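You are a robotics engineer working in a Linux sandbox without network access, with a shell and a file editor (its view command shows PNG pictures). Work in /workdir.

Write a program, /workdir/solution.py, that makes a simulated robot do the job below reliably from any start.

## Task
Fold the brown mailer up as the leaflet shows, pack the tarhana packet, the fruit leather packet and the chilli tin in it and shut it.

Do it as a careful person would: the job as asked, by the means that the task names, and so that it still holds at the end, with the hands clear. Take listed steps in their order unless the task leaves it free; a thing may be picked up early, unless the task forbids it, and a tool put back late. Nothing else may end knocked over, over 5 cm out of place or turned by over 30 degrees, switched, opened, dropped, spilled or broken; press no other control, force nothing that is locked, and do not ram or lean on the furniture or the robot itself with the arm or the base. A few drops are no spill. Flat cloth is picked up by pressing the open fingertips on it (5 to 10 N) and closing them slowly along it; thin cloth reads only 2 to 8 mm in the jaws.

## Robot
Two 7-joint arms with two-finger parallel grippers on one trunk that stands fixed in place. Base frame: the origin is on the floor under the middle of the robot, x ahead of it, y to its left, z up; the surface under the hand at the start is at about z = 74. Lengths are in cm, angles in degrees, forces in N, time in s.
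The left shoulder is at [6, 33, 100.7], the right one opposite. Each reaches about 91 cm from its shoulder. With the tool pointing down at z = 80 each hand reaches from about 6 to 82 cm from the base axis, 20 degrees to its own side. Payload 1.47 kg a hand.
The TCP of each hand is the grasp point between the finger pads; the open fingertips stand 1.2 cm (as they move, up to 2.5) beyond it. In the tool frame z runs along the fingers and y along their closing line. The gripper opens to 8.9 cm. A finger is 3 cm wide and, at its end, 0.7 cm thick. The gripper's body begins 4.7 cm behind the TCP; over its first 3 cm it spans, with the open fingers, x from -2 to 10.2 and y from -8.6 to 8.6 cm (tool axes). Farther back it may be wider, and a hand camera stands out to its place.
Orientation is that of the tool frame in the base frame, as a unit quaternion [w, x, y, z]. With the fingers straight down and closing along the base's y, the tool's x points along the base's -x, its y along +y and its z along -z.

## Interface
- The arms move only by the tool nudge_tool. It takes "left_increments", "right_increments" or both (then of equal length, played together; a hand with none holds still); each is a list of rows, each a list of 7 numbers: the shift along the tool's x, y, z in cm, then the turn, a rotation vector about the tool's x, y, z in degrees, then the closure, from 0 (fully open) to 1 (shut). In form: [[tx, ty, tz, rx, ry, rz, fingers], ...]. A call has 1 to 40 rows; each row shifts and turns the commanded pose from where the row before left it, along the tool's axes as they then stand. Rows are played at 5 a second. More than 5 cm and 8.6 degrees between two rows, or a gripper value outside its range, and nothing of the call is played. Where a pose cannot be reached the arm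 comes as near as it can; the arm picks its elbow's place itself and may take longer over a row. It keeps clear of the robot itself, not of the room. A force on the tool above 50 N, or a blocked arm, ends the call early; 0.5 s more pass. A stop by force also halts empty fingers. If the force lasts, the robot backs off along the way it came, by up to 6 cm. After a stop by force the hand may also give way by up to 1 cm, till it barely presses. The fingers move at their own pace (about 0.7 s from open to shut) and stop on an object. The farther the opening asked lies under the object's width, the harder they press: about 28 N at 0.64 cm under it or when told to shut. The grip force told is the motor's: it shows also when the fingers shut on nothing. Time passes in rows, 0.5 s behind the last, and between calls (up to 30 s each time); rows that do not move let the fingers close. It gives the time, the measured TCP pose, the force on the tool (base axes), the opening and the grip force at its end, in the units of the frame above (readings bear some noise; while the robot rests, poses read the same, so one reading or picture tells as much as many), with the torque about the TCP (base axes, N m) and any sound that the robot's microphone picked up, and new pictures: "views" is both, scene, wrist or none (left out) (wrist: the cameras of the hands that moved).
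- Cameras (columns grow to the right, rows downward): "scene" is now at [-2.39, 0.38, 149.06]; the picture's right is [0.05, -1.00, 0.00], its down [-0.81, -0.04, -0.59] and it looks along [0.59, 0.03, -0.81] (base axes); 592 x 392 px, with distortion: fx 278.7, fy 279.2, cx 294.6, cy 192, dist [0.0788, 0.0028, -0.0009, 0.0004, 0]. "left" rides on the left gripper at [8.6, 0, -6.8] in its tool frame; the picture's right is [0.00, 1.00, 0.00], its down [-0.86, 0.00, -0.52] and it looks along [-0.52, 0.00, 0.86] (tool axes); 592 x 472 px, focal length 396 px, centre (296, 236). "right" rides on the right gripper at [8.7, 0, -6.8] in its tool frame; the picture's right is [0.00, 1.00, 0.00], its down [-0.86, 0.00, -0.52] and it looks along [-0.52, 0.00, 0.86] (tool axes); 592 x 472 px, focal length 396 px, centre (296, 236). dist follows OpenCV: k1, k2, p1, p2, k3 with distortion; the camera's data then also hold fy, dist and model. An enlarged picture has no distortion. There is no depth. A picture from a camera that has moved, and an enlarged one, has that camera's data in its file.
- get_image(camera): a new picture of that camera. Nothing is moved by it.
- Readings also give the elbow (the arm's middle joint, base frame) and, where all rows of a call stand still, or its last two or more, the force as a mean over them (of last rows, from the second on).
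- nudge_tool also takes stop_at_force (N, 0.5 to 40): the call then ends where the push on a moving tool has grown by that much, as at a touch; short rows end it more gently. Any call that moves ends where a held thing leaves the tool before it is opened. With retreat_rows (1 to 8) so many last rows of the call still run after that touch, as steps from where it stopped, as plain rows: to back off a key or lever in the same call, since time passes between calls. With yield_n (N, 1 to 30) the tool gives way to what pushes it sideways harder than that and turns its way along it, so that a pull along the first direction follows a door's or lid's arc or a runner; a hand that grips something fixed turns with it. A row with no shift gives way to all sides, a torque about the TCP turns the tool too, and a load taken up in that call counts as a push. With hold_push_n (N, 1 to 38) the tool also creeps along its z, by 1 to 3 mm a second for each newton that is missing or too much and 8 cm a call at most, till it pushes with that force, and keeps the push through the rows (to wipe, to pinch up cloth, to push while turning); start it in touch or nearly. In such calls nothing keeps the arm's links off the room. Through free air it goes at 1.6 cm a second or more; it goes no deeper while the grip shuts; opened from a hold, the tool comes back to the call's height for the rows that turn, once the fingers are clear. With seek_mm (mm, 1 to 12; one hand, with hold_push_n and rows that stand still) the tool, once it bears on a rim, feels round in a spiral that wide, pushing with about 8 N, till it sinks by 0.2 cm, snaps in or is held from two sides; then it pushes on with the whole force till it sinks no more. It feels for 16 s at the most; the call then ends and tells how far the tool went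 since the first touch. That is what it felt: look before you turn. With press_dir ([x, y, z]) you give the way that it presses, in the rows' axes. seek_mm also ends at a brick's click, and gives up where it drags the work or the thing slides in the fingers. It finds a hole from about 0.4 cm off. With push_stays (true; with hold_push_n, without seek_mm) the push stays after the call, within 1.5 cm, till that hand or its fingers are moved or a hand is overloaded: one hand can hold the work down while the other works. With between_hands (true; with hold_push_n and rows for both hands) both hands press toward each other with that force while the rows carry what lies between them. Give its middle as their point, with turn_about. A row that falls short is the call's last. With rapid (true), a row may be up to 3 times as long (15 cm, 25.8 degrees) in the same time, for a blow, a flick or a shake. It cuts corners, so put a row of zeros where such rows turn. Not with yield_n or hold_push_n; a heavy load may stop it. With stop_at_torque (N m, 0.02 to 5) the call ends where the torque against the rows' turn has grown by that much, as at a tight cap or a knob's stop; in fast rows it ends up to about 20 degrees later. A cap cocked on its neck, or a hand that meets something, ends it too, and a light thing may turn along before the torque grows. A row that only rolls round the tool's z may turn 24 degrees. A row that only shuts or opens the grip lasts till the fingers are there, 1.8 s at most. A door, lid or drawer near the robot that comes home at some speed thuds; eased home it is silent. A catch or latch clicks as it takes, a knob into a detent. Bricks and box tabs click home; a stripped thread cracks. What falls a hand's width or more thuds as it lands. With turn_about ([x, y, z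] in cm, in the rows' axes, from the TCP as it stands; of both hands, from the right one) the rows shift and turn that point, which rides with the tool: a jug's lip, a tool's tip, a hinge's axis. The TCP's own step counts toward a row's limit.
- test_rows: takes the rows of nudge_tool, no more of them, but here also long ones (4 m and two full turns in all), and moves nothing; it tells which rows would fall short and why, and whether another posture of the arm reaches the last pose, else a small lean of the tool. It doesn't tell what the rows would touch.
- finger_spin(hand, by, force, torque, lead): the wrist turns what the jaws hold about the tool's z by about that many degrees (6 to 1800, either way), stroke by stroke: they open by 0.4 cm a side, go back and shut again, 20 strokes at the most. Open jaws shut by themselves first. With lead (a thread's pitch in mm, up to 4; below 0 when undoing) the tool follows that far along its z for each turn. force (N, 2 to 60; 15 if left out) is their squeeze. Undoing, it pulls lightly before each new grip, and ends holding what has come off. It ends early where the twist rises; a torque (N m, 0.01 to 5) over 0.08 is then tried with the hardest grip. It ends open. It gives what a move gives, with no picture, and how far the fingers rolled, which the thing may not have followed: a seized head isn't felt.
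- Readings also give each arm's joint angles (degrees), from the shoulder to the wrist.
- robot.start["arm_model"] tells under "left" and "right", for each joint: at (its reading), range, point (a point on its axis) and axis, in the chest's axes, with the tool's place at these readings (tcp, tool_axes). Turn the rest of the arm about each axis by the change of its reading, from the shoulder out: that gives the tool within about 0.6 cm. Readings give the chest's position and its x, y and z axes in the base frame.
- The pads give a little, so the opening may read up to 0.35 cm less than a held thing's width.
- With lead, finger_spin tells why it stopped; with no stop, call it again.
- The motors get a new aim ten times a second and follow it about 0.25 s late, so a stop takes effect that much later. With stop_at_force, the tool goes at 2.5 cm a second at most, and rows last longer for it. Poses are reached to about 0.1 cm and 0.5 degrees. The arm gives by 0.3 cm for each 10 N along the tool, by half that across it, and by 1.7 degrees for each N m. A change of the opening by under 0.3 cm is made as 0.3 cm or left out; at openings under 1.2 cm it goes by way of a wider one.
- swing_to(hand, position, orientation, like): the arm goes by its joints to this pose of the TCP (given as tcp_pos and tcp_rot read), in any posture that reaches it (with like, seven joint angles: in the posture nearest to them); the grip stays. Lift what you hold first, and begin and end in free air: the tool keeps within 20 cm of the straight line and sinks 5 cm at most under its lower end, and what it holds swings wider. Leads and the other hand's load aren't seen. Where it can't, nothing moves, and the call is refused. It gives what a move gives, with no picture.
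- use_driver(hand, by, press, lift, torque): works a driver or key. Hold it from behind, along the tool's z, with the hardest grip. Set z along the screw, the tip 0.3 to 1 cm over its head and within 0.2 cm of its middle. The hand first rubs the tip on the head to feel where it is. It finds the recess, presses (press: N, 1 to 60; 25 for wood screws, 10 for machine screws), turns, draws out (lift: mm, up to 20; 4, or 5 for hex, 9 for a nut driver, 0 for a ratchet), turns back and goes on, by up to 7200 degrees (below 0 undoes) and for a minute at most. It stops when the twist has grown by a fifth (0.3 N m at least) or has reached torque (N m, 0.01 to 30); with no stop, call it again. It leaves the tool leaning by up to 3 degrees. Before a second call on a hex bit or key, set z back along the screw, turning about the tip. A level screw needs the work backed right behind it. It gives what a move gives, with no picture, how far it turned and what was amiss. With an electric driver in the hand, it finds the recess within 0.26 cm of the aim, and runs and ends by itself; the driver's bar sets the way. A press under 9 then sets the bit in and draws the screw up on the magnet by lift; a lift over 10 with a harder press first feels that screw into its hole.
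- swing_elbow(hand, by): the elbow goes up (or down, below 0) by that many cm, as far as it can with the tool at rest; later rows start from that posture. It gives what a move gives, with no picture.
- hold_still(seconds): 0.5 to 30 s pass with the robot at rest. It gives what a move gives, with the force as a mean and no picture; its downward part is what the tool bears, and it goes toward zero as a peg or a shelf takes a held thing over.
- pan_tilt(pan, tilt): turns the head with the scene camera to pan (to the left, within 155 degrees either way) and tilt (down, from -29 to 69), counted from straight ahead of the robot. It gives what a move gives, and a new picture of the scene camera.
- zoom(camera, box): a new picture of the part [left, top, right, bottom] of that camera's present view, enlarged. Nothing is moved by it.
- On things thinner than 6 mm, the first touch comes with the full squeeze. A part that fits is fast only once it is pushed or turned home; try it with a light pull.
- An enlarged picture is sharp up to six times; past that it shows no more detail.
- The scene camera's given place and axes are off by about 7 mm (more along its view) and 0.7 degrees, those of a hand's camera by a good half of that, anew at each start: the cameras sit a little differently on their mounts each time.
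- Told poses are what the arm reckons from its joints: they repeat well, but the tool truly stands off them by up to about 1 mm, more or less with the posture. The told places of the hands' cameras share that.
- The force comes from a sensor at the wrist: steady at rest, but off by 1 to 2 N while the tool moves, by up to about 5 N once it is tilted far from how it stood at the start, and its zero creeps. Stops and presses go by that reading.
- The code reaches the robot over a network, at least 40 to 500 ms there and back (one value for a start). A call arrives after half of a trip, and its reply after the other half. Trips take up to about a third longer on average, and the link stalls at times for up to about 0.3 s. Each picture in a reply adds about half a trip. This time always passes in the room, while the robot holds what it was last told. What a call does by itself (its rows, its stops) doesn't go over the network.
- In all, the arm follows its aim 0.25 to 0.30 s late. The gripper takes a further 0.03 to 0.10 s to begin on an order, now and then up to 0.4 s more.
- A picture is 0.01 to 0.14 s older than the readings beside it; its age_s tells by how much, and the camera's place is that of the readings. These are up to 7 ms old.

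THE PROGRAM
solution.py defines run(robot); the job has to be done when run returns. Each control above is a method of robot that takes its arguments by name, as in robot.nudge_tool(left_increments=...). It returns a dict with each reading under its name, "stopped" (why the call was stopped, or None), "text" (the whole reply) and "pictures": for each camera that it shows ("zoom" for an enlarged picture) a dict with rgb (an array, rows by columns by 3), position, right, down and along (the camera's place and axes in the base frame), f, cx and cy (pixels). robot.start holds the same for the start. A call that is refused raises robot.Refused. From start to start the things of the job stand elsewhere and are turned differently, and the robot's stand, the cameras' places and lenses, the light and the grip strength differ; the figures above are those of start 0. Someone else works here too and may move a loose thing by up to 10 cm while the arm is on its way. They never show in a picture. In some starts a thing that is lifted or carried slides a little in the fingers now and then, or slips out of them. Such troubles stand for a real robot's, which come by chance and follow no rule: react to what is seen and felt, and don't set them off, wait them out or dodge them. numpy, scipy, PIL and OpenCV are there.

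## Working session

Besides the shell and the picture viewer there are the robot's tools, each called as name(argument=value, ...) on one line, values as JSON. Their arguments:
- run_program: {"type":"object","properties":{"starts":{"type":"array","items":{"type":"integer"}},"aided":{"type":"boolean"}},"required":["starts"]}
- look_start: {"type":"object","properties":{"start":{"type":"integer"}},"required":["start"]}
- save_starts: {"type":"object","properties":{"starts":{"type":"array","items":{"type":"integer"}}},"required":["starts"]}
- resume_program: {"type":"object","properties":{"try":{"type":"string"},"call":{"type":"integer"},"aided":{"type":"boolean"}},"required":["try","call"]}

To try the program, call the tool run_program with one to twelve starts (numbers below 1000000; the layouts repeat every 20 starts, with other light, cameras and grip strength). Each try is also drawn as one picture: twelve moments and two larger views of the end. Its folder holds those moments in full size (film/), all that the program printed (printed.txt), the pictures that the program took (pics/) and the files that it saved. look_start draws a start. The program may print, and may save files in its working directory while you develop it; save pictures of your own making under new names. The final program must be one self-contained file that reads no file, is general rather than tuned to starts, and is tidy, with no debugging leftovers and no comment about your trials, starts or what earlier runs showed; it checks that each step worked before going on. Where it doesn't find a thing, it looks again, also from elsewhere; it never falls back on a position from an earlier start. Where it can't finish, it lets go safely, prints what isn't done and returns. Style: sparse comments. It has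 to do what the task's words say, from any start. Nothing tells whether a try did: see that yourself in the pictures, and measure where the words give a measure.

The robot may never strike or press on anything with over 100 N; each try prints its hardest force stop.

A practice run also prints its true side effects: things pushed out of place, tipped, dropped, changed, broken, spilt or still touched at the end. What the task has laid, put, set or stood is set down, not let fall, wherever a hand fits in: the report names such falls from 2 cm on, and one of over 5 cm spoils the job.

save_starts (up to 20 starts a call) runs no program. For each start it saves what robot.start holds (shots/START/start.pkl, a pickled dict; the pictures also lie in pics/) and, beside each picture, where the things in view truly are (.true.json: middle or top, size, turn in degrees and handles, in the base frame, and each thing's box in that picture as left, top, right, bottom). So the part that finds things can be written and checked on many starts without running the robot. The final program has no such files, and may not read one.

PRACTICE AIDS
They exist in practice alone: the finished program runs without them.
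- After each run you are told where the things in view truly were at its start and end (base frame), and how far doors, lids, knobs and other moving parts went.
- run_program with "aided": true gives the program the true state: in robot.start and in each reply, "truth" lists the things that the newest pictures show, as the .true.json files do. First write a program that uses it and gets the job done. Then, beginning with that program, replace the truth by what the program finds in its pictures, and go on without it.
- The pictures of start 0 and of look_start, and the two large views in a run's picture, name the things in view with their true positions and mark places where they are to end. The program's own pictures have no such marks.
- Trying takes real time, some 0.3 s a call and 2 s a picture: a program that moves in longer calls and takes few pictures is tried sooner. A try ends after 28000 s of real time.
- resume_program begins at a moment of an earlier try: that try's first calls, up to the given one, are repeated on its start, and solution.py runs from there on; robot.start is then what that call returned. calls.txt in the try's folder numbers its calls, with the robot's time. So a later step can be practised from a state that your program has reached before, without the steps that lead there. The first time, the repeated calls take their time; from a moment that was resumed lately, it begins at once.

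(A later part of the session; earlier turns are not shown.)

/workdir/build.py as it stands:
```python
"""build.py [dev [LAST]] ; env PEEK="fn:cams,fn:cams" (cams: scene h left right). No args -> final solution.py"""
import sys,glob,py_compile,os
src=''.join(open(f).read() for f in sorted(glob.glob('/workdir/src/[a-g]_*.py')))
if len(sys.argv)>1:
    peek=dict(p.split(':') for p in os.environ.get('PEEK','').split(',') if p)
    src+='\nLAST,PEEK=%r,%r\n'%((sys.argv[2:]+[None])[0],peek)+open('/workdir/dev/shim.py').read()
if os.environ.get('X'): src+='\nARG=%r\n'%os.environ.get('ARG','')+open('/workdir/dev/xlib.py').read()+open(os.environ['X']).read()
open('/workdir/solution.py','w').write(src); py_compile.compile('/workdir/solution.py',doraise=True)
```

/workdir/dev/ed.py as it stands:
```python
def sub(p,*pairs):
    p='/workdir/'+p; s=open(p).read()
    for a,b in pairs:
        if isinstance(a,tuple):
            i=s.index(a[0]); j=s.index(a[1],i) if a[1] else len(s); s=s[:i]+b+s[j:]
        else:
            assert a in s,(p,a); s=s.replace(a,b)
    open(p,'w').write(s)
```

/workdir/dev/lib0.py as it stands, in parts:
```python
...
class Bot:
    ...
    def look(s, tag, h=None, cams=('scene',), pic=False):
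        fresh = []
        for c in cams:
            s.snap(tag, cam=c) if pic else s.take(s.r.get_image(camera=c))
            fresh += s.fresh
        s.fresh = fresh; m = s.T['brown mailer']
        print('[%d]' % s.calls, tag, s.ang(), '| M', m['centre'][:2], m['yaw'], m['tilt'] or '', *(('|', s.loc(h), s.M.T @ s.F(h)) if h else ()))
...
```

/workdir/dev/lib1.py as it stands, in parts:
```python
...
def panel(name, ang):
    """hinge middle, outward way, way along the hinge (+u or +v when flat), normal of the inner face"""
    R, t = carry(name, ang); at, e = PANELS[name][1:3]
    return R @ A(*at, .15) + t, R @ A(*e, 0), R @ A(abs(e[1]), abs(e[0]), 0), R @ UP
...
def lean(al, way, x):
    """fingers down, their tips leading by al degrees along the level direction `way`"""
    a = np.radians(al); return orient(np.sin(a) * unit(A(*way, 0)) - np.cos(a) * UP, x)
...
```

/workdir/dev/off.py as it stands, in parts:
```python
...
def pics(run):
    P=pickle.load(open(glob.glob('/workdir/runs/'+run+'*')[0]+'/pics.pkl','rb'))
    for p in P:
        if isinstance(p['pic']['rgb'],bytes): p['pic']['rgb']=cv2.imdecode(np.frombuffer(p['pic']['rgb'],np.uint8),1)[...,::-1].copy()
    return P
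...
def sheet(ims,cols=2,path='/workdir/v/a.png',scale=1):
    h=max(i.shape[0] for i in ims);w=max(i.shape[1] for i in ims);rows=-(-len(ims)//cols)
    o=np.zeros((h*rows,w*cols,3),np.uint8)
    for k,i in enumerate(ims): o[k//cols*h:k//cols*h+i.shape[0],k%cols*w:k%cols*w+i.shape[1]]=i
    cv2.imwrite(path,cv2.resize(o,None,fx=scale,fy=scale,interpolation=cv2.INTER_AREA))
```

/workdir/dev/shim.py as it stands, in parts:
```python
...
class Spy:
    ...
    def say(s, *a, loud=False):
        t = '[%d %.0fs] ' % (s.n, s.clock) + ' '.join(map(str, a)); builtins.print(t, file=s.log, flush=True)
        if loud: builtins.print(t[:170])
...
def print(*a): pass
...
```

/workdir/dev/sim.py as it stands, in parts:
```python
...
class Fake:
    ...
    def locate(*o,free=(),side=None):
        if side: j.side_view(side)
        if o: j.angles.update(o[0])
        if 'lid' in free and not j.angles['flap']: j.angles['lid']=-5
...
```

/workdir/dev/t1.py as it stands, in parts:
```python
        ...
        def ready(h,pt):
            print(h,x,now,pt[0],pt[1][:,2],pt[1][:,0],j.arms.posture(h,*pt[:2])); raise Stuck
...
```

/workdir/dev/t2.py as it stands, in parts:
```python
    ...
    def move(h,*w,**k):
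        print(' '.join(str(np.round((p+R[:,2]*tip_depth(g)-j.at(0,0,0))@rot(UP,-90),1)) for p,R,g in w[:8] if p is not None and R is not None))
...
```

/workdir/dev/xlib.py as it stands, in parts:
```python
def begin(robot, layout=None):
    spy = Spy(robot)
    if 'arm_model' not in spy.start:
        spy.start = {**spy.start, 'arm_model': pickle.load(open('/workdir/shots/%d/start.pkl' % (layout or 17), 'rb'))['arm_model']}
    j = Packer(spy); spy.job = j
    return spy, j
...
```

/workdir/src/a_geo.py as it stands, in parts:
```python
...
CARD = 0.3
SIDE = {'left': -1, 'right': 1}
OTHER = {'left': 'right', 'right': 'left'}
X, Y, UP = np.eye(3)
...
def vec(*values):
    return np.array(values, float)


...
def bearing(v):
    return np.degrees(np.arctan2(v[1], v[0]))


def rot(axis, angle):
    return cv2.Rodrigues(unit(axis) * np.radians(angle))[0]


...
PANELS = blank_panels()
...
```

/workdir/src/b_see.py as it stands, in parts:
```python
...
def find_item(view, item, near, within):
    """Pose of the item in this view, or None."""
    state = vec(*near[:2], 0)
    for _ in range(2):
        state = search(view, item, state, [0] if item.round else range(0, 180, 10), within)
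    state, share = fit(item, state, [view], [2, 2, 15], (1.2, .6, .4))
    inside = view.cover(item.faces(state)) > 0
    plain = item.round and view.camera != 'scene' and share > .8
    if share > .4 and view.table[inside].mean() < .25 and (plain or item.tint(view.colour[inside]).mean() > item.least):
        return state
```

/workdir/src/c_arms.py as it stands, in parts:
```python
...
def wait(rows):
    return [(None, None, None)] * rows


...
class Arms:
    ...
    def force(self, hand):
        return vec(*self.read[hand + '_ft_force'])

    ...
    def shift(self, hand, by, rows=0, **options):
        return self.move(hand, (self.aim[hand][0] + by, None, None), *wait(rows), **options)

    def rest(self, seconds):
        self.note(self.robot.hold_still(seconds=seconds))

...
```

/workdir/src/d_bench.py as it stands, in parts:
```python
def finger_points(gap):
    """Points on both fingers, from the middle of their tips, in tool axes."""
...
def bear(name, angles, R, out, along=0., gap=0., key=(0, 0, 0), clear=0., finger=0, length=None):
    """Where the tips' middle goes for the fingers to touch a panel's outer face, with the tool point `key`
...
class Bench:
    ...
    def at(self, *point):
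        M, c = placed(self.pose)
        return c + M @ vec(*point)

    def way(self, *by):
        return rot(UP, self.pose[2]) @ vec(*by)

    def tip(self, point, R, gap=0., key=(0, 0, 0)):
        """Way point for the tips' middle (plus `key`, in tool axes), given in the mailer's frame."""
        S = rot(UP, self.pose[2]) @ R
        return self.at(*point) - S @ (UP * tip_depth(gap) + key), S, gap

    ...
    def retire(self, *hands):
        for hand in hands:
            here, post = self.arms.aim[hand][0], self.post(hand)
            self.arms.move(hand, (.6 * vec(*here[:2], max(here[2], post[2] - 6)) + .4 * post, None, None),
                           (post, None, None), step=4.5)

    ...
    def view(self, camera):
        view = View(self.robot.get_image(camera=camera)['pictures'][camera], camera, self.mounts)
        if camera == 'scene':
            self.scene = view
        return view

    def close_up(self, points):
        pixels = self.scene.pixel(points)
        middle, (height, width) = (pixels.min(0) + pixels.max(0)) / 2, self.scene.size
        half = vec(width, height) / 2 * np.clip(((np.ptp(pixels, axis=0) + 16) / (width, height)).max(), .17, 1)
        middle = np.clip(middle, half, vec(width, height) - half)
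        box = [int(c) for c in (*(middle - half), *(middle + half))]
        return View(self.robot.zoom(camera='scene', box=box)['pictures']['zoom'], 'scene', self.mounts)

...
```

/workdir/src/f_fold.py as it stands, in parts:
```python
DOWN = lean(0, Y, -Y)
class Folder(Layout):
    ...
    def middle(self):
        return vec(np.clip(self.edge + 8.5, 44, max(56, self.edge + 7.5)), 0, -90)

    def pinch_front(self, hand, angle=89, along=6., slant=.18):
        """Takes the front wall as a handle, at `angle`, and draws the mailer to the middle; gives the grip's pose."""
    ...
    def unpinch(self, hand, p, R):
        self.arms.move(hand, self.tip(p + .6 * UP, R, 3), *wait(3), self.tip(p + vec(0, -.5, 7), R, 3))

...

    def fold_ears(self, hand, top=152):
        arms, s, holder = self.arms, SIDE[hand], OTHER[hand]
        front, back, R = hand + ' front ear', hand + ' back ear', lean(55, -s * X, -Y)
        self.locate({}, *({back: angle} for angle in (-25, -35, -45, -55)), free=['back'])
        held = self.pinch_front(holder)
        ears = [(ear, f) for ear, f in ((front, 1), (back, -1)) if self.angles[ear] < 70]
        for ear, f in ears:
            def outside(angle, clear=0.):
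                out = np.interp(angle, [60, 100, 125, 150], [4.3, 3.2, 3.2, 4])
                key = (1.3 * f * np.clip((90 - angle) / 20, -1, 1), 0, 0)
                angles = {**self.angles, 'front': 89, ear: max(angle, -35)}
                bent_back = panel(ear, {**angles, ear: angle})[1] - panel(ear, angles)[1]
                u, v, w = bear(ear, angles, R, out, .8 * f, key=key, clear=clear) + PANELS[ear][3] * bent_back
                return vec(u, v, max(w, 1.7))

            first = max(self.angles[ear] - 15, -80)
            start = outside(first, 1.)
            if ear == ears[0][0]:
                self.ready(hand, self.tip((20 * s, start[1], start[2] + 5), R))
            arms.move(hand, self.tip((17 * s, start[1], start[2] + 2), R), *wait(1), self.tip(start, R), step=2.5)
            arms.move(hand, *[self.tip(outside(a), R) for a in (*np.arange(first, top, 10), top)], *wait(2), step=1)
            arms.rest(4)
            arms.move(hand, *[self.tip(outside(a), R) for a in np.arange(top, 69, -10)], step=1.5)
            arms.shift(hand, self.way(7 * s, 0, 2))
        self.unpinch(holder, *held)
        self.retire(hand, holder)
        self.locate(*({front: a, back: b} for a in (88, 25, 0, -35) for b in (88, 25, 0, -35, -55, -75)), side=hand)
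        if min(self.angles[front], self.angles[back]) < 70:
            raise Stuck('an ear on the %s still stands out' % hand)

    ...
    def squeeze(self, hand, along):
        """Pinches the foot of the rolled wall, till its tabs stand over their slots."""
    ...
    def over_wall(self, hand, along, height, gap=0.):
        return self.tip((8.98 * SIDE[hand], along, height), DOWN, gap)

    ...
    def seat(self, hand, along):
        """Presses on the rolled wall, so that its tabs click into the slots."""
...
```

```bash
cd /workdir && cat dev/xlib.py dev/x5.py; ls runs/077_start408/ runs/077_start408/film; ls runs/077_start408/pics | tail -30
```

```text
def begin(robot, layout=None):
    spy = Spy(robot)
    if 'arm_model' not in spy.start:
        spy.start = {**spy.start, 'arm_model': pickle.load(open('/workdir/shots/%d/start.pkl' % (layout or 17), 'rb'))['arm_model']}
    j = Packer(spy); spy.job = j
    return spy, j
def look(spy, tag, names, cams=('scene',)):
    T = {}
    for c in cams:
        spy.get_image(camera=c); T.update({n: spy.T[n] for n in spy.fresh})
    a = spy.job.arms
    spy.say(tag, ' '.join('%s=%.0f' % (short(k), T['brown mailer ' + n]['now']) for n, k in NAMES.items() if 'brown mailer ' + n in T and any(w in k for w in names)),
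            ' '.join('%s o%.2f g%.0f F%s' % (h[0], a.opening(h), a.read[h + '_gripper_force'], a.force(h)) for h in SIDE if a.opening(h) > .4), 'ck', a.clicks, loud=True)
def run(robot):
    src, n, first, last = eval(ARG)
    spy, j = begin(robot, int(src.split('start')[1]) % 20); arms = j.arms
    P = [p for p in pickle.load(open('/workdir/runs/%s/pics.pkl' % src, 'rb')) if p['n'] > n][0]
    j.pose, j.edge, j.calibrated = P['pose'], P['edge'], True; j.angles.update(P['angles']); j.mounts.update(P['mounts'])
    j.room = np.where(MAP[..., 0] < j.edge + 38, 20., 0)
    for h in SIDE:
        if arms.gap[h] < .15: arms.gap[h] = 0
    j.view('scene')
    try:
        for words, step in j.steps()[first:last]:
            if not j.attempt(step): break
    finally:
        pickle.dump(spy.pics, open('pics.pkl', 'wb')); spy.say('END', spy.stage, loud=True)
runs/077_start408/:
calls.txt
film
film.png
log.txt
pics
pics.pkl
printed.txt
solution.py

runs/077_start408/film:
00_0s.png
01_40s.png
02_80s.png
03_133s.png
04_244s.png
05_349s.png
06_458s.png
07_557s.png
08_711s.png
09_864s.png
10_1028s.png
11_1086s.png
394_right.json
394_right.png
395_zoom.json
395_zoom.png
399_scene.json
399_scene.png
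431_right.json
431_right.png
432_zoom.json
432_zoom.png
436_scene.json
436_scene.png
468_right.json
468_right.png
469_zoom.json
469_zoom.png
473_scene.json
473_scene.png
505_right.json
505_right.png
506_zoom.json
506_zoom.png
510_scene.json
510_scene.png
542_right.json
542_right.png
543_zoom.json
543_zoom.png
547_scene.json
547_scene.png
```

```bash
cd /workdir && cat > dev/x9.py <<'E'
N=('right outer','right top','right inner','right back','right front','back','front')
def run(robot):
    src, n = eval(ARG)
    spy, j = begin(robot, int(src.split('start')[1]) % 20); arms = j.arms
    P = [p for p in pickle.load(open('/workdir/runs/%s/pics.pkl' % src, 'rb')) if p['n'] > n][0]
    j.pose, j.edge, j.calibrated = P['pose'], P['edge'], True; j.angles.update(P['angles']); j.mounts.update(P['mounts'])
    j.pose=j.middle()
    arms.gap['left']=0
    j.view('scene')
    def L(tag):
        look(spy,tag,N,('scene','left','right')); j.close_up(np.array([j.at(u,v,w) for u in (3,13) for v in (-7,7) for w in (0,7)]))
    try:
        L('start')
        j.squeeze('right',-.8); L('squeezed')
        j.seat('right',-1.5); L('seat')
    finally:
        pickle.dump(spy.pics, open('pics.pkl', 'wb')); spy.say('END', spy.stage, loud=True)
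E
X=dev/x9.py ARG="('077_start408',256)" python3 build.py dev; sed -n 250,266p runs/077_start408/calls.txt | cut -c1-150
```

```text
250 532.6 s nudge_tool
251 534.3 s nudge_tool
252 541.5 s swing_to
253 542.8 s nudge_tool
254 544.4 s nudge_tool
255 550.1 s nudge_tool
256 553.8 s nudge_tool
257 557.0 s nudge_tool
258 559.1 s nudge_tool
259 560.6 s nudge_tool
260 563.2 s nudge_tool
261 565.9 s nudge_tool
262 568.6 s nudge_tool
263 569.6 s nudge_tool
264 571.1 s nudge_tool
265 572.6 s nudge_tool
266 574.1 s nudge_tool
```

resume_program(try="077_start408", call=256, aided=true)

```text
start 408: the program ran to its end; ended at 573 s after 21 calls; force stops 0; side effects: pc box front is still touched; picture: runs/078_start408/film.png
truly, at the start (base frame, cm): brown mailer middle [55.0, 6.4, 74.1], turned 138.0 degrees; tarhana packet middle [50.7, 37.3, 75.4], turned 120.0 degrees; brown mailer inside top [54.7, 6.1, 74.3], turned 138.0 degrees; fruit leather packet middle [67.9, 26.2, 75.0], turned -11.0 degrees; chilli tin middle [52.3, -30.0, 75.5], turned -174.0 degrees; brown mailer tuck flap middle [37.6, -13.0, 74.1], turned to -0.0 degrees (shut 90.0, open 0.0); brown mailer left lid wing middle [50.7, -13.7, 74.1], turned to 0.0 degrees (shut 90.0, open 0.0); brown mailer lid middle [43.2, -6.7, 74.1], turned to -0.0 degrees (shut 90.0, open 0.0); brown mailer right inner wall middle [41.5, 18.6, 74.1], turned to 0.0 degrees (shut 90.0, open 0.0); brown mailer right wall top middle [43.7, 16.6, 74.1], turned to 0.0 degrees (shut 90.0, open 0.0); brown mailer right outer wall middle [46.0, 14.5, 74.1], turned to 0.0 degrees (shut 90.0, open 0.0); brown mailer back wall middle [49.1, -0.2, 74.1], turned to -0.0 degrees (shut 90.0, open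 0.0); brown mailer left back ear middle [57.9, -7.9, 74.1], turned to 0.0 degrees (shut 90.0, open 0.0); brown mailer right front ear middle [52.2, 20.8, 74.1], turned to -0.0 degrees (shut 90.0, open 0.0); brown mailer right lid wing middle [35.5, 0.0, 74.1], turned to 0.0 degrees (shut 90.0, open 0.0); brown mailer right back ear middle [40.4, 7.7, 74.1], turned to 0.0 degrees (shut 90.0, open 0.0)
truly, at the end (base frame, cm): brown mailer middle [46.8, -0.1, 74.2], turned -89.0 degrees; tarhana packet middle [50.7, 37.3, 75.4], turned 120.0 degrees; brown mailer inside top [47.2, -0.1, 74.3], turned -89.0 degrees; fruit leather packet middle [52.6, 50.6, 75.0], turned 16.0 degrees; chilli tin middle [49.9, -40.9, 75.5], turned 172.0 degrees; brown mailer left front ear middle [43.2, 9.2, 76.9], turned to 83.7 degrees (shut 90.0, open 0.0); brown mailer right inner wall middle [47.0, -10.5, 80.5], turned to 60.1 degrees (shut 90.0, open 0.0); brown mailer front wall middle [40.6, -0.1, 76.9], turned to 88.2 degrees (shut 90.0, open 0.0); brown mailer right wall top middle [47.0, -12.9, 78.8], turned to 38.9 degrees (shut 90.0, open 0.0); brown mailer right front ear middle [43.4, -9.1, 76.9], turned to 88.9 degrees (shut 90.0, open 0.0); brown mailer right outer wall middle [47.0, -11.1, 76.3], turned to 50.7 degrees (shut 90.0, open 0.0); brown mailer left outer wall middle [46.7, 12.0, 74.2], turned to 0.4 degrees (shut 90.0, open 0.0); brown mailer right back ear middle [50.5, -9.3, 76.9], turned to 84.6 degrees (shut 90.0, open 0.0); brown mailer left back ear middle [50.3, 9.3, 76.9], turned to 83.6 degrees (shut 90.0, open 0.0); brown mailer left wall top middle [46.7, 15.1, 74.2], turned to 0.1 degrees (shut 90.0, open 0.0); brown mailer lid middle [53.7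, 0.0, 85.6], turned to 0.2 degrees (shut 90.0, open 0.0)
truly, parts that move: brown mailer tuck flap turns from 90 (shut) to 0 (open) degrees: -0 at the start, -0 to -0 on the way, 0 at the end; brown mailer left lid wing turns from 90 (shut) to 0 (open) degrees: 0 at the start, 0 to 0 on the way, 0 at the end; brown mailer lid turns from 90 (shut) to 0 (open) degrees: -0 at the start, -1.3 to 5.2 on the way, 0.2 at the end; brown mailer right inner wall turns from 90 (shut) to 0 (open) degrees: 0 at the start, 0 to 110.6 on the way, 60.1 at the end; brown mailer right wall top turns from 90 (shut) to 0 (open) degrees: 0 at the start, 0 to 71.6 on the way, 38.9 at the end; brown mailer right outer wall turns from 90 (shut) to 0 (open) degrees: 0 at the start, 0 to 90.6 on the way, 50.7 at the end; brown mailer back wall turns from 90 (shut) to 0 (open) degrees: -0 at the start, -0 to 157.4 on the way, 83.3 at the end; brown mailer left back ear turns from 90 (shut) to 0 (open) degrees: 0 at the start, -62.5 to 144.1 on the way, 83.6 at the end
[4 0s] start F=88 B=82 lfe=84 lbe=84 rfe=90 rbe=93 ro=90 rt=67 ri=88 r o2.97 g3 F[ 0.9 -3.   4.6] ck 0
[11 561s] squeezed F=88 B=83 lfe=84 lbe=84 rfe=89 rbe=85 ro=52 rt=39 ri=60 r o2.97 g0 F[ 0.  -0.2 -0.4] ck 0
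[20 572s] seat F=88 lfe=84 lbe=84 rfe=89 rbe=85 ro=51 rt=39 ri=60  ck 0
[21 572s] END start
```

```bash
cd /workdir && cat > /tmp/a.py <<'E'
exec(open('/workdir/dev/off.py').read())
P=pics('078_start408')
print([(p['n'],p['cam']) for p in P])
sheet([p['pic']['rgb'][...,::-1] for p in P if p['cam']!='scene'][:6],3,scale=.85)
E
python3 /tmp/a.py; grep -v " l e" runs/078_start408/log.txt | cut -c1-110
```

```text
[(1, 'scene'), (2, 'scene'), (3, 'left'), (4, 'right'), (5, 'zoom'), (9, 'scene'), (10, 'left'), (11, 'right'), (12, 'zoom'), (18, 'scene'), (19, 'left'), (20, 'right'), (21, 'zoom')]
[4 0s] start F=88 B=82 lfe=84 lbe=84 rfe=90 rbe=93 ro=90 rt=67 ri=88 r o2.97 g3 F[ 0.9 -3.   4.6] ck 0
[6 556s] STOP _run_module_as_main/_run_code/squeeze stopped in row 3 (right hand): the held thing left the too
[6 556s]     _run_module_as_main/_run_code/squeeze r e [0.1 0.4 0.2] F [0.5 1.2 1. ] o 2.32 0.1 [  28   18    
[7 559s]     squeeze r e [ 0.1 -0.   0.1] F [ 0.7 -3.1  1.7] o 0.92 11.6 [  28   18    4  130   -2   32 -147] 
[8 561s]     _run_module_as_main/_run_code/squeeze r e [0. 0. 0.] F [ 0.  -0.2 -0.4] o 2.97 0.0 [  26    9    
[11 561s] squeezed F=88 B=83 lfe=84 lbe=84 rfe=89 rbe=85 ro=52 rt=39 ri=60 r o2.97 g0 F[ 0.  -0.2 -0.4] ck 0
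[13 563s]     _run_module_as_main/_run_code/seat r e [ 0.  -0.   0.1] F [ 0.2 -0.2  0.2] o 0.0 23.1 [  27   10
[14 566s]     _run_module_as_main/_run_code/seat r e [0.1 0.3 1.9] F [-0.6 -0.3  2.5] o 0.0 22.9 [  26   11   
[15 568s]     _run_module_as_main/_run_code/seat r e [0.  0.7 1.7] F [-0.9 -0.4  3. ] o 0.0 22.7 [  26   11   
[16 571s]     _run_module_as_main/_run_code/seat r e [0.1 0.8 1.6] F [-10.9   3.8  28.7] o 0.0 21.9 [  26   12
[17 572s]     _run_module_as_main/_run_code/seat r e [ 0.1 -0.  -0.1] F [ 0.  -0.3 -0.2] o 0.0 22.5 [  26    7
[20 572s] seat F=88 lfe=84 lbe=84 rfe=89 rbe=85 ro=51 rt=39 ri=60  ck 0
[21 572s] END start
```

View /workdir/v/a.png

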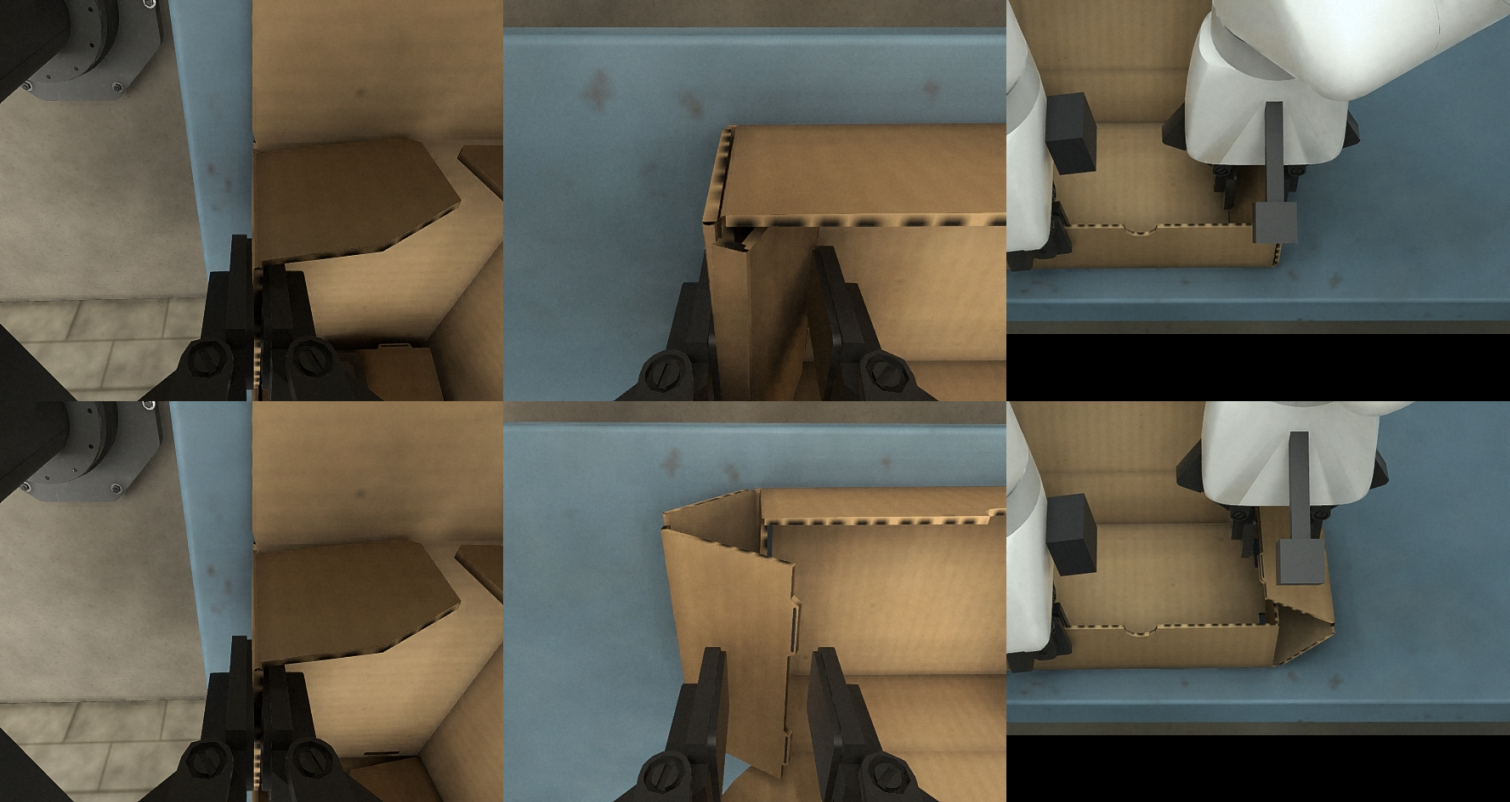

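```bash
cd /workdir && cat > dev/x9.py <<'E'
N=('right outer','right top','right inner','right back','right front','back','front')
def run(robot):
    src, n = eval(ARG)
    spy, j = begin(robot, int(src.split('start')[1]) % 20); arms = j.arms
    P = [p for p in pickle.load(open('/workdir/runs/%s/pics.pkl' % src, 'rb')) if p['n'] > n][0]
    j.pose, j.edge, j.calibrated = P['pose'], P['edge'], True; j.angles.update(P['angles']); j.mounts.update(P['mounts'])
    j.pose=j.middle()
    arms.gap['left']=0
    j.view('scene')
    def L(tag):
        look(spy,tag,N,('scene','right'))
    hand,s,along='right',1,-.8
    try:
        L('start')
        def at(h,g): return j.tip((s*8.97,along,h),DOWN,g)
        arms.gap[hand]=.6
        arms.move(hand,at(.5,.6),*wait(2),step=.2); L('down .5')
        arms.move(hand,at(1,1.4),*wait(3),at(3,1.4),at(3,.6),*wait(4),step=.5); L('regrip 3')
        for h in (2.5,2,1.5,1):
            arms.move(hand,at(h,.6),*wait(2),step=.2); L('down %.1f'%h)
        arms.move(hand, j.over_wall(hand, along, 1.5, 3), *wait(3), j.over_wall(hand, along, 8, 3)); L('released')
    finally:
        pickle.dump(spy.pics, open('pics.pkl', 'wb')); spy.say('END', spy.stage, loud=True)
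E
X=dev/x9.py ARG="('077_start408',257)" python3 build.py dev
```

```text
(no output)
```

resume_program(try="077_start408", call=257, aided=true)

```text
start 408: the program ran to its end; ended at 575 s after 24 calls; force stops 0; side effects: pc box front is still touched; picture: runs/079_start408/film.png
truly, at the start (base frame, cm): brown mailer middle [55.0, 6.4, 74.1], turned 138.0 degrees; tarhana packet middle [50.7, 37.3, 75.4], turned 120.0 degrees; brown mailer inside top [54.7, 6.1, 74.3], turned 138.0 degrees; fruit leather packet middle [67.9, 26.2, 75.0], turned -11.0 degrees; chilli tin middle [52.3, -30.0, 75.5], turned -174.0 degrees; brown mailer tuck flap middle [37.6, -13.0, 74.1], turned to -0.0 degrees (shut 90.0, open 0.0); brown mailer left lid wing middle [50.7, -13.7, 74.1], turned to 0.0 degrees (shut 90.0, open 0.0); brown mailer lid middle [43.2, -6.7, 74.1], turned to -0.0 degrees (shut 90.0, open 0.0); brown mailer right inner wall middle [41.5, 18.6, 74.1], turned to 0.0 degrees (shut 90.0, open 0.0); brown mailer right wall top middle [43.7, 16.6, 74.1], turned to 0.0 degrees (shut 90.0, open 0.0); brown mailer right outer wall middle [46.0, 14.5, 74.1], turned to 0.0 degrees (shut 90.0, open 0.0); brown mailer back wall middle [49.1, -0.2, 74.1], turned to -0.0 degrees (shut 90.0, open 0.0); brown mailer left back ear middle [57.9, -7.9, 74.1], turned to 0.0 degrees (shut 90.0, open 0.0); brown mailer right front ear middle [52.2, 20.8, 74.1], turned to -0.0 degrees (shut 90.0, open 0.0); brown mailer right lid wing middle [35.5, 0.0, 74.1], turned to 0.0 degrees (shut 90.0, open 0.0); brown mailer right back ear middle [40.4, 7.7, 74.1], turned to 0.0 degrees (shut 90.0, open 0.0)
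truly, at the end (base frame, cm): brown mailer middle [46.7, -0.2, 74.2], turned -90.0 degrees; tarhana packet middle [50.7, 37.3, 75.4], turned 120.0 degrees; brown mailer inside top [47.1, -0.2, 74.3], turned -90.0 degrees; fruit leather packet middle [52.6, 50.6, 75.0], turned 16.0 degrees; chilli tin middle [49.9, -40.9, 75.5], turned 172.0 degrees; brown mailer right inner wall middle [46.6, -10.4, 80.1], turned to 69.6 degrees (shut 90.0, open 0.0); brown mailer left front ear middle [43.2, 9.1, 76.8], turned to 83.7 degrees (shut 90.0, open 0.0); brown mailer front wall middle [40.4, -0.2, 76.9], turned to 88.4 degrees (shut 90.0, open 0.0); brown mailer right wall top middle [46.6, -12.9, 78.8], turned to 38.9 degrees (shut 90.0, open 0.0); brown mailer right front ear middle [43.1, -9.2, 76.8], turned to 89.1 degrees (shut 90.0, open 0.0); brown mailer right outer wall middle [46.6, -11.3, 76.3], turned to 51.9 degrees (shut 90.0, open 0.0); brown mailer right lid wing middle [54.1, -10.5, 85.7], turned to 0.8 degrees (shut 90.0, open 0.0); brown mailer right back ear middle [50.4, -9.5, 77.1], turned to 84.6 degrees (shut 90.0, open 0.0); brown mailer left outer wall middle [46.7, 11.9, 74.2], turned to 0.9 degrees (shut 90.0, open 0.0); brown mailer left back ear middle [50.5, 9.1, 77.1], turned to 83.6 degrees (shut 90.0, open 0.0); brown mailer left wall top middle [46.7, 15.0, 74.2], turned to 0.1 degrees (shut 90.0, open 0.0)
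truly, parts that move: brown mailer tuck flap turns from 90 (shut) to 0 (open) degrees: -0 at the start, -0 to -0 on the way, -0 at the end; brown mailer left lid wing turns from 90 (shut) to 0 (open) degrees: 0 at the start, 0 to 0 on the way, 0 at the end; brown mailer lid turns from 90 (shut) to 0 (open) degrees: -0 at the start, -0 to 0.2 on the way, 0.2 at the end; brown mailer right inner wall turns from 90 (shut) to 0 (open) degrees: 0 at the start, 0 to 116.8 on the way, 69.6 at the end; brown mailer right wall top turns from 90 (shut) to 0 (open) degrees: 0 at the start, 0 to 69.7 on the way, 38.9 at the end; brown mailer right outer wall turns from 90 (shut) to 0 (open) degrees: 0 at the start, 0 to 90.4 on the way, 51.9 at the end; brown mailer back wall turns from 90 (shut) to 0 (open) degrees: -0 at the start, -0 to 83.4 on the way, 83.4 at the end; brown mailer left back ear turns from 90 (shut) to 0 (open) degrees: 0 at the start, 0 to 83.6 on the way, 83.6 at the end
[3 0s] start F=88 B=83 lfe=84 lbe=84 rfe=90 rbe=90 ro=90 rt=69 ri=111 r o0.97 g11 F[ 0.4 -4.   2.8] ck 0
[6 559s] down .5 F=88 B=83 lfe=84 lbe=84 rfe=90 rbe=90 ro=90 rt=70 ri=110 r o0.97 g11 F[-3.7 -8.7 17.1] ck 0
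[9 563s] regrip 3 F=92 B=83 lfe=84 lbe=84 rfe=90 rbe=90 ro=90 rt=63 ri=116 r o0.97 g18 F[ 0.4 -4.6 -0.2] ck 0
[12 565s] down 2.5 F=92 B=83 lfe=84 lbe=84 rfe=90 rbe=90 ro=90 rt=64 ri=116 r o0.92 g17 F[-0.2 -5.3  0. ] ck 0
[15 568s] down 2.0 F=92 B=83 lfe=84 lbe=84 rfe=90 rbe=90 ro=90 rt=64 ri=116 r o0.92 g17 F[-0.8 -4.9  2.4] ck 0
[18 570s] down 1.5 F=89 B=83 lfe=84 lbe=84 rfe=90 rbe=90 ro=90 rt=63 ri=117 r o0.97 g17 F[-0.8 -6.4  6.7] ck 0
[21 572s] down 1.0 F=88 B=83 lfe=84 lbe=84 rfe=90 rbe=90 ro=90 rt=63 ri=117 r o0.97 g17 F[-5.5 -7.7 15.6] ck 0
[24 574s] released F=88 lfe=84 lbe=84 rfe=89 rbe=85 ro=52 rt=39 ri=70 r o3.05 g0 F[-0.2 -0.5 -0.5] ck 0
[24 574s] END start
```

```bash
cd /workdir && python3 - <<'E'
import sys; sys.path.insert(0,'dev')
from ed import sub
sub('src/b_see.py',("plain = item.round and view.camera != 'scene' and share > .8","plain = view.camera != 'scene' and share > .8  # glare may wash out the colour"))
E
cat > dev/x9.py <<'E'
N=('right outer','right top','right inner','right back','right front','back','front')
def run(robot):
    src, n = eval(ARG)
    spy, j = begin(robot, int(src.split('start')[1]) % 20); arms = j.arms
    P = [p for p in pickle.load(open('/workdir/runs/%s/pics.pkl' % src, 'rb')) if p['n'] > n][0]
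    j.pose, j.edge, j.calibrated = P['pose'], P['edge'], True; j.angles.update(P['angles']); j.mounts.update(P['mounts'])
    j.view('scene')
    def L(tag):
        look(spy,tag,N,('scene','right','left')); spy.say(spy.T['brown mailer back wall']['now'],loud=True)
    try:
        L('start')
        held=j.pinch_front('left'); L('pinched')
        key=vec(-1.4,0,0)
        def behind(angle, out, along=-2.5, clear=0):
            R = lean(np.interp(angle, [70, 110], [20, 0]), Y, Y)
            hinge, e, _, normal = panel('back', {'back': angle})
            points = (finger_points(0) - key) @ R.T
            depth = (points[out + points @ e < 22.2] @ normal).max() + CARD / 2 + clear
            return j.tip(hinge + out * e + along * X - depth * normal, R, 0, key)
        p,R,_=behind(76,20.3,4,1)
        j.ready('right', (p + j.way(16, 0, 1), R, 0))
        arms.move('right',(p,R,0))
        for top,t in ((96,3),(100,20)):
            arms.move('right',*[behind(a,20.3,4) for a in np.linspace(76,top,8)],step=1.8); L('pushed'); arms.rest(t)
            arms.move('right',*[behind(a,20.3,4) for a in np.linspace(top,76,8)],step=1.8); L('released')
        arms.rest(15); L('later')
    finally:
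        pickle.dump(spy.pics, open('pics.pkl', 'wb')); spy.say('END', spy.stage, loud=True)
E
X=dev/x9.py ARG="('077_start408',232)" python3 build.py dev; grep -h "== fold_ears" runs/0[56]*/log.txt | grep "err" | sed 's/.*== //; s/pose.*err \[[^]]*\]//' | cut -c1-100 | awk '{printf "%s | ", $0; if (NR%2==0) print ""}' | sed 's/fold_ears//g; s/True//g' | head -50
```

```text
 left   lbe=81/88 |  right   rbe=82/88 | 
 left   lbe=82/88 |  right   rbe=84/88 | 
 left   lbe=82/88 rw=4/0 |  right   rbe=83/88 rw=4/0 | 
 left   lbe=82/88 |  right   | 
 left   lbe=81/88 |  right   rfe=91/88 rbe=82/88 | 
 left   lbe=82/88 |  right   rbe=85/88 | 
 left   lbe=84/88 |  right   rbe=85/88 | 
 left   lbe=80/88 |  right   rbe=84/88 | 
 left   lbe=81/88 |  right   rbe=85/88 | 
 left   lfe=84/88 lbe=84/88 |  right   lfe=84/88 rfe=85/88 rbe=85/88 | 
 left   lbe=81/88 |  right   | 
 left   lbe=83/88 |  right   rbe=82/88 | 
 left   lfe=92/88 lbe=79/88 |  right   lfe=92/88 rfe=84/88 | 
 left   lbe=82/88 |  right   rbe=84/88 | 
 left   lbe=80/88 |  right   rbe=83/88 | 
 left   lbe=79/88 |  right   rbe=85/88 | 
 left   lbe=80/88 |  right   rbe=85/88 | 
 left   lbe=81/88 |  right   rbe=83/88 | 
 left   lbe=81/88 |  right   | 
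 left   lfe=93/88 lbe=79/88 |  right   lfe=93/88 | 
 left   lbe=83/88 |  right   | 
 left   lbe=85/88 |  right   rbe=85/88 | 
 left   lfe=85/88 lbe=83/88 |  right   lfe=85/88 rbe=84/88 | 
 left   lbe=81/88 |  right   rbe=83/88 | 
 left   lbe=81/88 |  right   | 
 left   lbe=81/88 |  right   rbe=83/88 | 
 left   lbe=82/88 |  right   rbe=83/88 | 
 left   lbe=83/88 |  right   | 
 left   lbe=82/88 |  right   rbe=84/88 | 
 left   lbe=82/88 |  right   rbe=85/88 | 
 left   lfe=85/88 lbe=84/88 |  right   lfe=85/88 rfe=85/88 | 
 left   lbe=83/88 |  right   rbe=82/88 | 
 left   lbe=81/88 |  right   rbe=84/88 | 
 left   lbe=80/88 |  right   rbe=83/88 | 
 left   lbe=82/88 |  right   rbe=84/88 | 
 left   lbe=83/88 |  right   rbe=83/88 | 
 left   lbe=80/88 |  right   rbe=85/88 | 
 left   lbe=81/88 |  right   rbe=84/88 | 
```

resume_program(try="077_start408", call=232, aided=true)

```text
start 408: the program crashed; ended at 494 s after 4 calls; force stops 0; side effects: none; picture: runs/080_start408/film.png
truly, at the start (base frame, cm): brown mailer middle [55.0, 6.4, 74.1], turned 138.0 degrees; tarhana packet middle [50.7, 37.3, 75.4], turned 120.0 degrees; brown mailer inside top [54.7, 6.1, 74.3], turned 138.0 degrees; fruit leather packet middle [67.9, 26.2, 75.0], turned -11.0 degrees; chilli tin middle [52.3, -30.0, 75.5], turned -174.0 degrees; brown mailer tuck flap middle [37.6, -13.0, 74.1], turned to -0.0 degrees (shut 90.0, open 0.0); brown mailer left lid wing middle [50.7, -13.7, 74.1], turned to 0.0 degrees (shut 90.0, open 0.0); brown mailer lid middle [43.2, -6.7, 74.1], turned to -0.0 degrees (shut 90.0, open 0.0); brown mailer right inner wall middle [41.5, 18.6, 74.1], turned to 0.0 degrees (shut 90.0, open 0.0); brown mailer right wall top middle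 [43.7, 16.6, 74.1], turned to 0.0 degrees (shut 90.0, open 0.0); brown mailer right outer wall middle [46.0, 14.5, 74.1], turned to 0.0 degrees (shut 90.0, open 0.0); brown mailer back wall middle [49.1, -0.2, 74.1], turned to -0.0 degrees (shut 90.0, open 0.0); brown mailer left back ear middle [57.9, -7.9, 74.1], turned to 0.0 degrees (shut 90.0, open 0.0); brown mailer right front ear middle [52.2, 20.8, 74.1], turned to -0.0 degrees (shut 90.0, open 0.0); brown mailer right lid wing middle [35.5, 0.0, 74.1], turned to 0.0 degrees (shut 90.0, open 0.0); brown mailer right back ear middle [40.4, 7.7, 74.1], turned to 0.0 degrees (shut 90.0, open 0.0)
truly, at the end (base frame, cm): brown mailer middle [46.6, -0.1, 74.1], turned -90.0 degrees; tarhana packet middle [50.7, 37.3, 75.4], turned 120.0 degrees; brown mailer inside top [47.0, -0.1, 74.3], turned -90.0 degrees; fruit leather packet middle [52.6, 50.6, 75.0], turned 16.0 degrees; chilli tin middle [49.9, -40.9, 75.5], turned 172.0 degrees; brown mailer right lid wing middle [55.9, -10.3, 85.4], turned to 0.8 degrees (shut 90.0, open 0.0); brown mailer right back ear middle [50.8, -9.3, 77.4], turned to 84.6 degrees (shut 90.0, open 0.0); brown mailer tuck flap middle [58.1, -0.1, 93.3], turned to 0.0 degrees (shut 90.0, open 0.0); brown mailer right inner wall middle [46.5, -18.3, 74.2], turned to -0.0 degrees (shut 90.0, open 0.0); brown mailer left lid wing middle [55.9, 10.1, 85.4], turned to 0.0 degrees (shut 90.0, open 0.0); brown mailer right wall top middle [46.5, -15.3, 74.2], turned to -0.0 degrees (shut 90.0, open 0.0); brown mailer right front ear middle [42.8, -9.1, 77.1], turned to 89.1 degrees (shut 90.0, open 0.0); brown mailer right outer wall middle [46.5, -12.2, 74.2], turned to 0.1 degrees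 (shut 90.0, open 0.0); brown mailer lid middle [55.9, -0.1, 85.2], turned to 0.6 degrees (shut 90.0, open 0.0); brown mailer left inner wall middle [46.6, 18.1, 74.2], turned to 0.0 degrees (shut 90.0, open 0.0); brown mailer left front ear middle [42.8, 9.2, 77.1], turned to 83.8 degrees (shut 90.0, open 0.0)
truly, parts that move: brown mailer tuck flap turns from 90 (shut) to 0 (open) degrees: -0 at the start, -0 to -0 on the way, 0 at the end; brown mailer left lid wing turns from 90 (shut) to 0 (open) degrees: 0 at the start, 0 to 0 on the way, 0 at the end; brown mailer lid turns from 90 (shut) to 0 (open) degrees: -0 at the start, -1.3 to 5.2 on the way, 0.6 at the end; brown mailer right inner wall turns from 90 (shut) to 0 (open) degrees: 0 at the start, 0 to 0 on the way, -0 at the end; brown mailer right wall top turns from 90 (shut) to 0 (open) degrees: 0 at the start, 0 to 0 on the way, -0 at the end; brown mailer right outer wall turns from 90 (shut) to 0 (open) degrees: 0 at the start, 0 to 0.8 on the way, 0.1 at the end; brown mailer back wall turns from 90 (shut) to 0 (open) degrees: -0 at the start, -0 to 157.4 on the way, 73.8 at the end; brown mailer left back ear turns from 90 (shut) to 0 (open) degrees: 0 at the start, -62.5 to 144.1 on the way, 83.6 at the end
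[4 0s] start lfe=84 rfe=89 rbe=85 ro=0 rt=-0 ri=-0 l o3.00 g0 F[-0.3  0.4  0.4] r o8.88 g0 F[ 0.2 -0.5 -0.4] ck 0
[4 0s] END start
Traceback (most recent call last):
  File "solution.py", line 1761, in run
    L('start')
    ~^^^^^^^^^
  File "solution.py", line 1759, in L
    look(spy,tag,N,('scene','right','left')); spy.say(spy.T['brown mailer back wall']['now'],loud=True)
                                                      ~~~~~^^^^^^^^^^^^^^^^^^^^^^^^^^
KeyError: 'brown mailer back wall'
```

```bash
cd /workdir && cat >> dev/xlib.py <<'E'
def trueB(spy):
    m=spy.T['brown mailer']
    for n in ('back wall','lid','tuck flap','left lid wing','right lid wing'):
        if 'brown mailer '+n in spy.fresh:
            p=(vec(*spy.T['brown mailer '+n]['centre'])-vec(*m['centre']))@rot(UP,m['yaw'])
            return round(bearing((p[1]-6.15,p[2])),1)
def resume(robot):
    src, n = eval(ARG)[:2]
    spy, j = begin(robot, int(src.split('start')[1]) % 20)
    P = [p for p in pickle.load(open('/workdir/runs/%s/pics.pkl' % src, 'rb')) if p['n'] > n][0]
    j.pose, j.edge, j.calibrated = P['pose'], P['edge'], True; j.angles.update(P['angles']); j.mounts.update(P['mounts'])
    for h in SIDE:
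        if j.arms.gap[h] < .15: j.arms.gap[h] = 0
    j.view('scene')
    return spy,j
E
cat > dev/x9.py <<'E'
def run(robot):
    spy,self=resume(robot); arms=self.arms
    def L(tag,ear=''):
        spy.get_image(camera='scene'); t=spy.T.get('brown mailer '+ear)
        spy.say(tag,'B',trueB(spy),'ear',t and 'brown mailer '+ear in spy.fresh and t['now'],arms.force(hand),loud=True)
    top=152
    try:
      for hand in ('left','right'):
        s, holder = SIDE[hand], OTHER[hand]
        front, back, R = hand + ' front ear', hand + ' back ear', lean(55, -s * X, -Y)
        self.locate({}, *({back: angle} for angle in (-25, -35, -45, -55)), free=['back'])
        L('start %.0f'%self.angles['back'],back)
        held = self.pinch_front(holder)
        ears = [(ear, f) for ear, f in ((front, 1), (back, -1)) if self.angles[ear] < 70]
        for ear, f in ears:
            def outside(angle, clear=0.):
                out = np.interp(angle, [60, 100, 125, 150], [4.3, 3.2, 3.2, 4])
                key = (1.3 * f * np.clip((90 - angle) / 20, -1, 1), 0, 0)
                angles = {**self.angles, 'front': 89, ear: max(angle, -35)}
                bent_back = panel(ear, {**angles, ear: angle})[1] - panel(ear, angles)[1]
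                u, v, w = bear(ear, angles, R, out, .8 * f, key=key, clear=clear) + PANELS[ear][3] * bent_back
                return vec(u, v, max(w, 1.7))
            first = max(self.angles[ear] - 15, -80)
            start = outside(first, 1.)
            if ear == ears[0][0]:
                self.ready(hand, self.tip((20 * s, start[1], start[2] + 5), R))
            arms.move(hand, self.tip((17 * s, start[1], start[2] + 2), R), *wait(1), self.tip(start, R), step=2.5)
            if f>0: arms.move(hand, *[self.tip(outside(a), R) for a in (*np.arange(first, top, 10), top)], *wait(2), step=1)
            else:
                L('before',ear); a0=first
                for a1 in (0,40,70,100,125,152):
                    arms.move(hand, *[self.tip(outside(a), R) for a in (*np.arange(a0, a1, 10), a1)], step=1); L('at %d %s'%(a1,outside(a1)),ear); a0=a1
            arms.rest(4)
            if f<0: L('rested',ear)
            arms.move(hand, *[self.tip(outside(a), R) for a in np.arange(top, 69, -10)], step=1.5)
            arms.shift(hand, self.way(7 * s, 0, 2))
        L('after',ear)
        self.unpinch(holder, *held)
        self.retire(hand, holder)
        self.angles.update({front:88,back:88})
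    finally:
        pickle.dump(spy.pics, open('pics.pkl', 'wb')); spy.say('END', spy.stage, loud=True)
E
X=dev/x9.py ARG="('077_start408',172)" python3 build.py dev
```

```text
(no output)
```

resume_program(try="077_start408", call=172, aided=true)

```text
start 408: the program ran to its end; ended at 488 s after 79 calls; force stops 0; side effects: none; picture: runs/081_start408/film.png
truly, at the start (base frame, cm): brown mailer middle [55.0, 6.4, 74.1], turned 138.0 degrees; tarhana packet middle [50.7, 37.3, 75.4], turned 120.0 degrees; brown mailer inside top [54.7, 6.1, 74.3], turned 138.0 degrees; fruit leather packet middle [67.9, 26.2, 75.0], turned -11.0 degrees; chilli tin middle [52.3, -30.0, 75.5], turned -174.0 degrees; brown mailer tuck flap middle [37.6, -13.0, 74.1], turned to -0.0 degrees (shut 90.0, open 0.0); brown mailer left lid wing middle [50.7, -13.7, 74.1], turned to 0.0 degrees (shut 90.0, open 0.0); brown mailer lid middle [43.2, -6.7, 74.1], turned to -0.0 degrees (shut 90.0, open 0.0); brown mailer right inner wall middle [41.5, 18.6, 74.1], turned to 0.0 degrees (shut 90.0, open 0.0); brown mailer right wall top middle [43.7, 16.6, 74.1], turned to 0.0 degrees (shut 90.0, open 0.0); brown mailer right outer wall middle [46.0, 14.5, 74.1], turned to 0.0 degrees (shut 90.0, open 0.0); brown mailer back wall middle [49.1, -0.2, 74.1], turned to -0.0 degrees (shut 90.0, open 0.0); brown mailer left back ear middle [57.9, -7.9, 74.1], turned to 0.0 degrees (shut 90.0, open 0.0); brown mailer right front ear middle [52.2, 20.8, 74.1], turned to -0.0 degrees (shut 90.0, open 0.0); brown mailer right lid wing middle [35.5, 0.0, 74.1], turned to 0.0 degrees (shut 90.0, open 0.0); brown mailer right back ear middle [40.4, 7.7, 74.1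], turned to 0.0 degrees (shut 90.0, open 0.0)
truly, at the end (base frame, cm): brown mailer middle [46.8, 0.0, 74.1], turned -90.0 degrees; tarhana packet middle [50.7, 37.3, 75.4], turned 120.0 degrees; brown mailer inside top [47.2, 0.0, 74.3], turned -90.0 degrees; fruit leather packet middle [52.6, 50.6, 75.0], turned 16.0 degrees; chilli tin middle [49.9, -40.9, 75.5], turned 172.0 degrees; brown mailer left lid wing middle [55.6, 10.2, 85.5], turned to 0.0 degrees (shut 90.0, open 0.0); brown mailer right lid wing middle [55.6, -10.2, 85.5], turned to 0.8 degrees (shut 90.0, open 0.0); brown mailer left inner wall middle [46.8, 18.2, 74.2], turned to 0.1 degrees (shut 90.0, open 0.0); brown mailer right inner wall middle [46.9, -18.2, 74.2], turned to -0.0 degrees (shut 90.0, open 0.0); brown mailer left front ear middle [43.0, 9.2, 77.1], turned to 85.3 degrees (shut 90.0, open 0.0); brown mailer left wall top middle [46.8, 15.2, 74.2], turned to 0.1 degrees (shut 90.0, open 0.0); brown mailer right front ear middle [43.1, -8.9, 77.1], turned to 91.6 degrees (shut 90.0, open 0.0); brown mailer right wall top middle [46.9, -15.2, 74.2], turned to 0.0 degrees (shut 90.0, open 0.0); brown mailer left back ear middle [50.9, 9.3, 77.3], turned to 83.4 degrees (shut 90.0, open 0.0); brown mailer right back ear middle [51.0, -9.4, 77.3], turned to 81.8 degrees (shut 90.0, open 0.0); brown mailer tuck flap middle [57.4, 0.0, 93.5], turned to 0.0 degrees (shut 90.0, open 0.0)
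truly, parts that move: brown mailer tuck flap turns from 90 (shut) to 0 (open) degrees: -0 at the start, -0 to -0 on the way, 0 at the end; brown mailer left lid wing turns from 90 (shut) to 0 (open) degrees: 0 at the start, 0 to 0 on the way, 0 at the end; brown mailer lid turns from 90 (shut) to 0 (open) degrees: -0 at the start, -1.3 to 5.2 on the way, 0.6 at the end; brown mailer right inner wall turns from 90 (shut) to 0 (open) degrees: 0 at the start, 0 to 0 on the way, -0 at the end; brown mailer right wall top turns from 90 (shut) to 0 (open) degrees: 0 at the start, 0 to 0 on the way, 0 at the end; brown mailer right outer wall turns from 90 (shut) to 0 (open) degrees: 0 at the start, 0 to 0.8 on the way, 0 at the end; brown mailer back wall turns from 90 (shut) to 0 (open) degrees: -0 at the start, -0 to 157.4 on the way, 76.6 at the end; brown mailer left back ear turns from 90 (shut) to 0 (open) degrees: 0 at the start, -62.5 to 144.4 on the way, 83.4 at the end
[3 0s] start 95 B 95.9 ear None [-0.8  0.4  0.3]
[20 393s] before B 91.1 ear -31.9 [-1.1  1.   0.7]
[22 396s] at 0 [-13.3   7.7   2.4] B 91.1 ear -1.7 [-0.4  0.7  1. ]
[24 398s] at 40 [-13.6   3.5   2. ] B 92.7 ear 41.3 [-0.5  1.2  0.8]
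[26 401s] at 70 [-11.3   1.2   1.8] B 91.1 ear 70.7 [-0.6  1.3  1.3]
[28 403s] at 100 [-9.2  3.3  1.8] B 84.7 ear 90.7 [-1.4  2.5  1.5]
[30 404s] at 125 [-8.8  3.5  1.8] B 82.6 ear 102.9 [-0.7  3.3  1. ]
[32 406s] at 152 [-6.8  2.9  1.7] B 82.6 ear 144.3 [-1.3  1.6  1.1]
[34 411s] rested B 80.5 ear 143.7 [-1.2  1.5  1. ]
[37 415s] after B 80.5 ear 83.5 [-0.8  0.6  0.9]
[42 421s] start 82 B 82.1 ear False [ 0.2 -0.5 -0.4]
[59 458s] before B 82.6 ear -31.9 [ 1.2 -0.7 -0.1]
[61 461s] at 0 [13.3  8.6  1.7] B 82.8 ear -1.1 [ 1.2 -0.6 -0.4]
[63 464s] at 40 [13.7  4.   2.3] B 85.8 ear 42.5 [ 1.3 -1.6 -0.7]
[65 466s] at 70 [11.3  1.7  2.6] B 85.3 ear 71.7 [ 1.1 -1.3 -0.4]
[67 468s] at 100 [9.2 3.8 2.6] B 78.5 ear 92.0 [ 0.2 -2.3 -0.4]
[69 470s] at 125 [8.7 4.1 2.7] B 76.4 ear 105.8 [ 1.4 -2.7 -0.8]
[71 472s] at 152 [6.7 3.6 2.7] B 75.9 ear 141.2 [ 0.5 -1.4  0. ]
[73 477s] rested B 75.9 ear 140.9 [ 0.3 -1.1 -0.5]
[76 481s] after B 76.8 ear 81.8 [ 0.7 -0.7 -0.2]
[79 488s] END start
```

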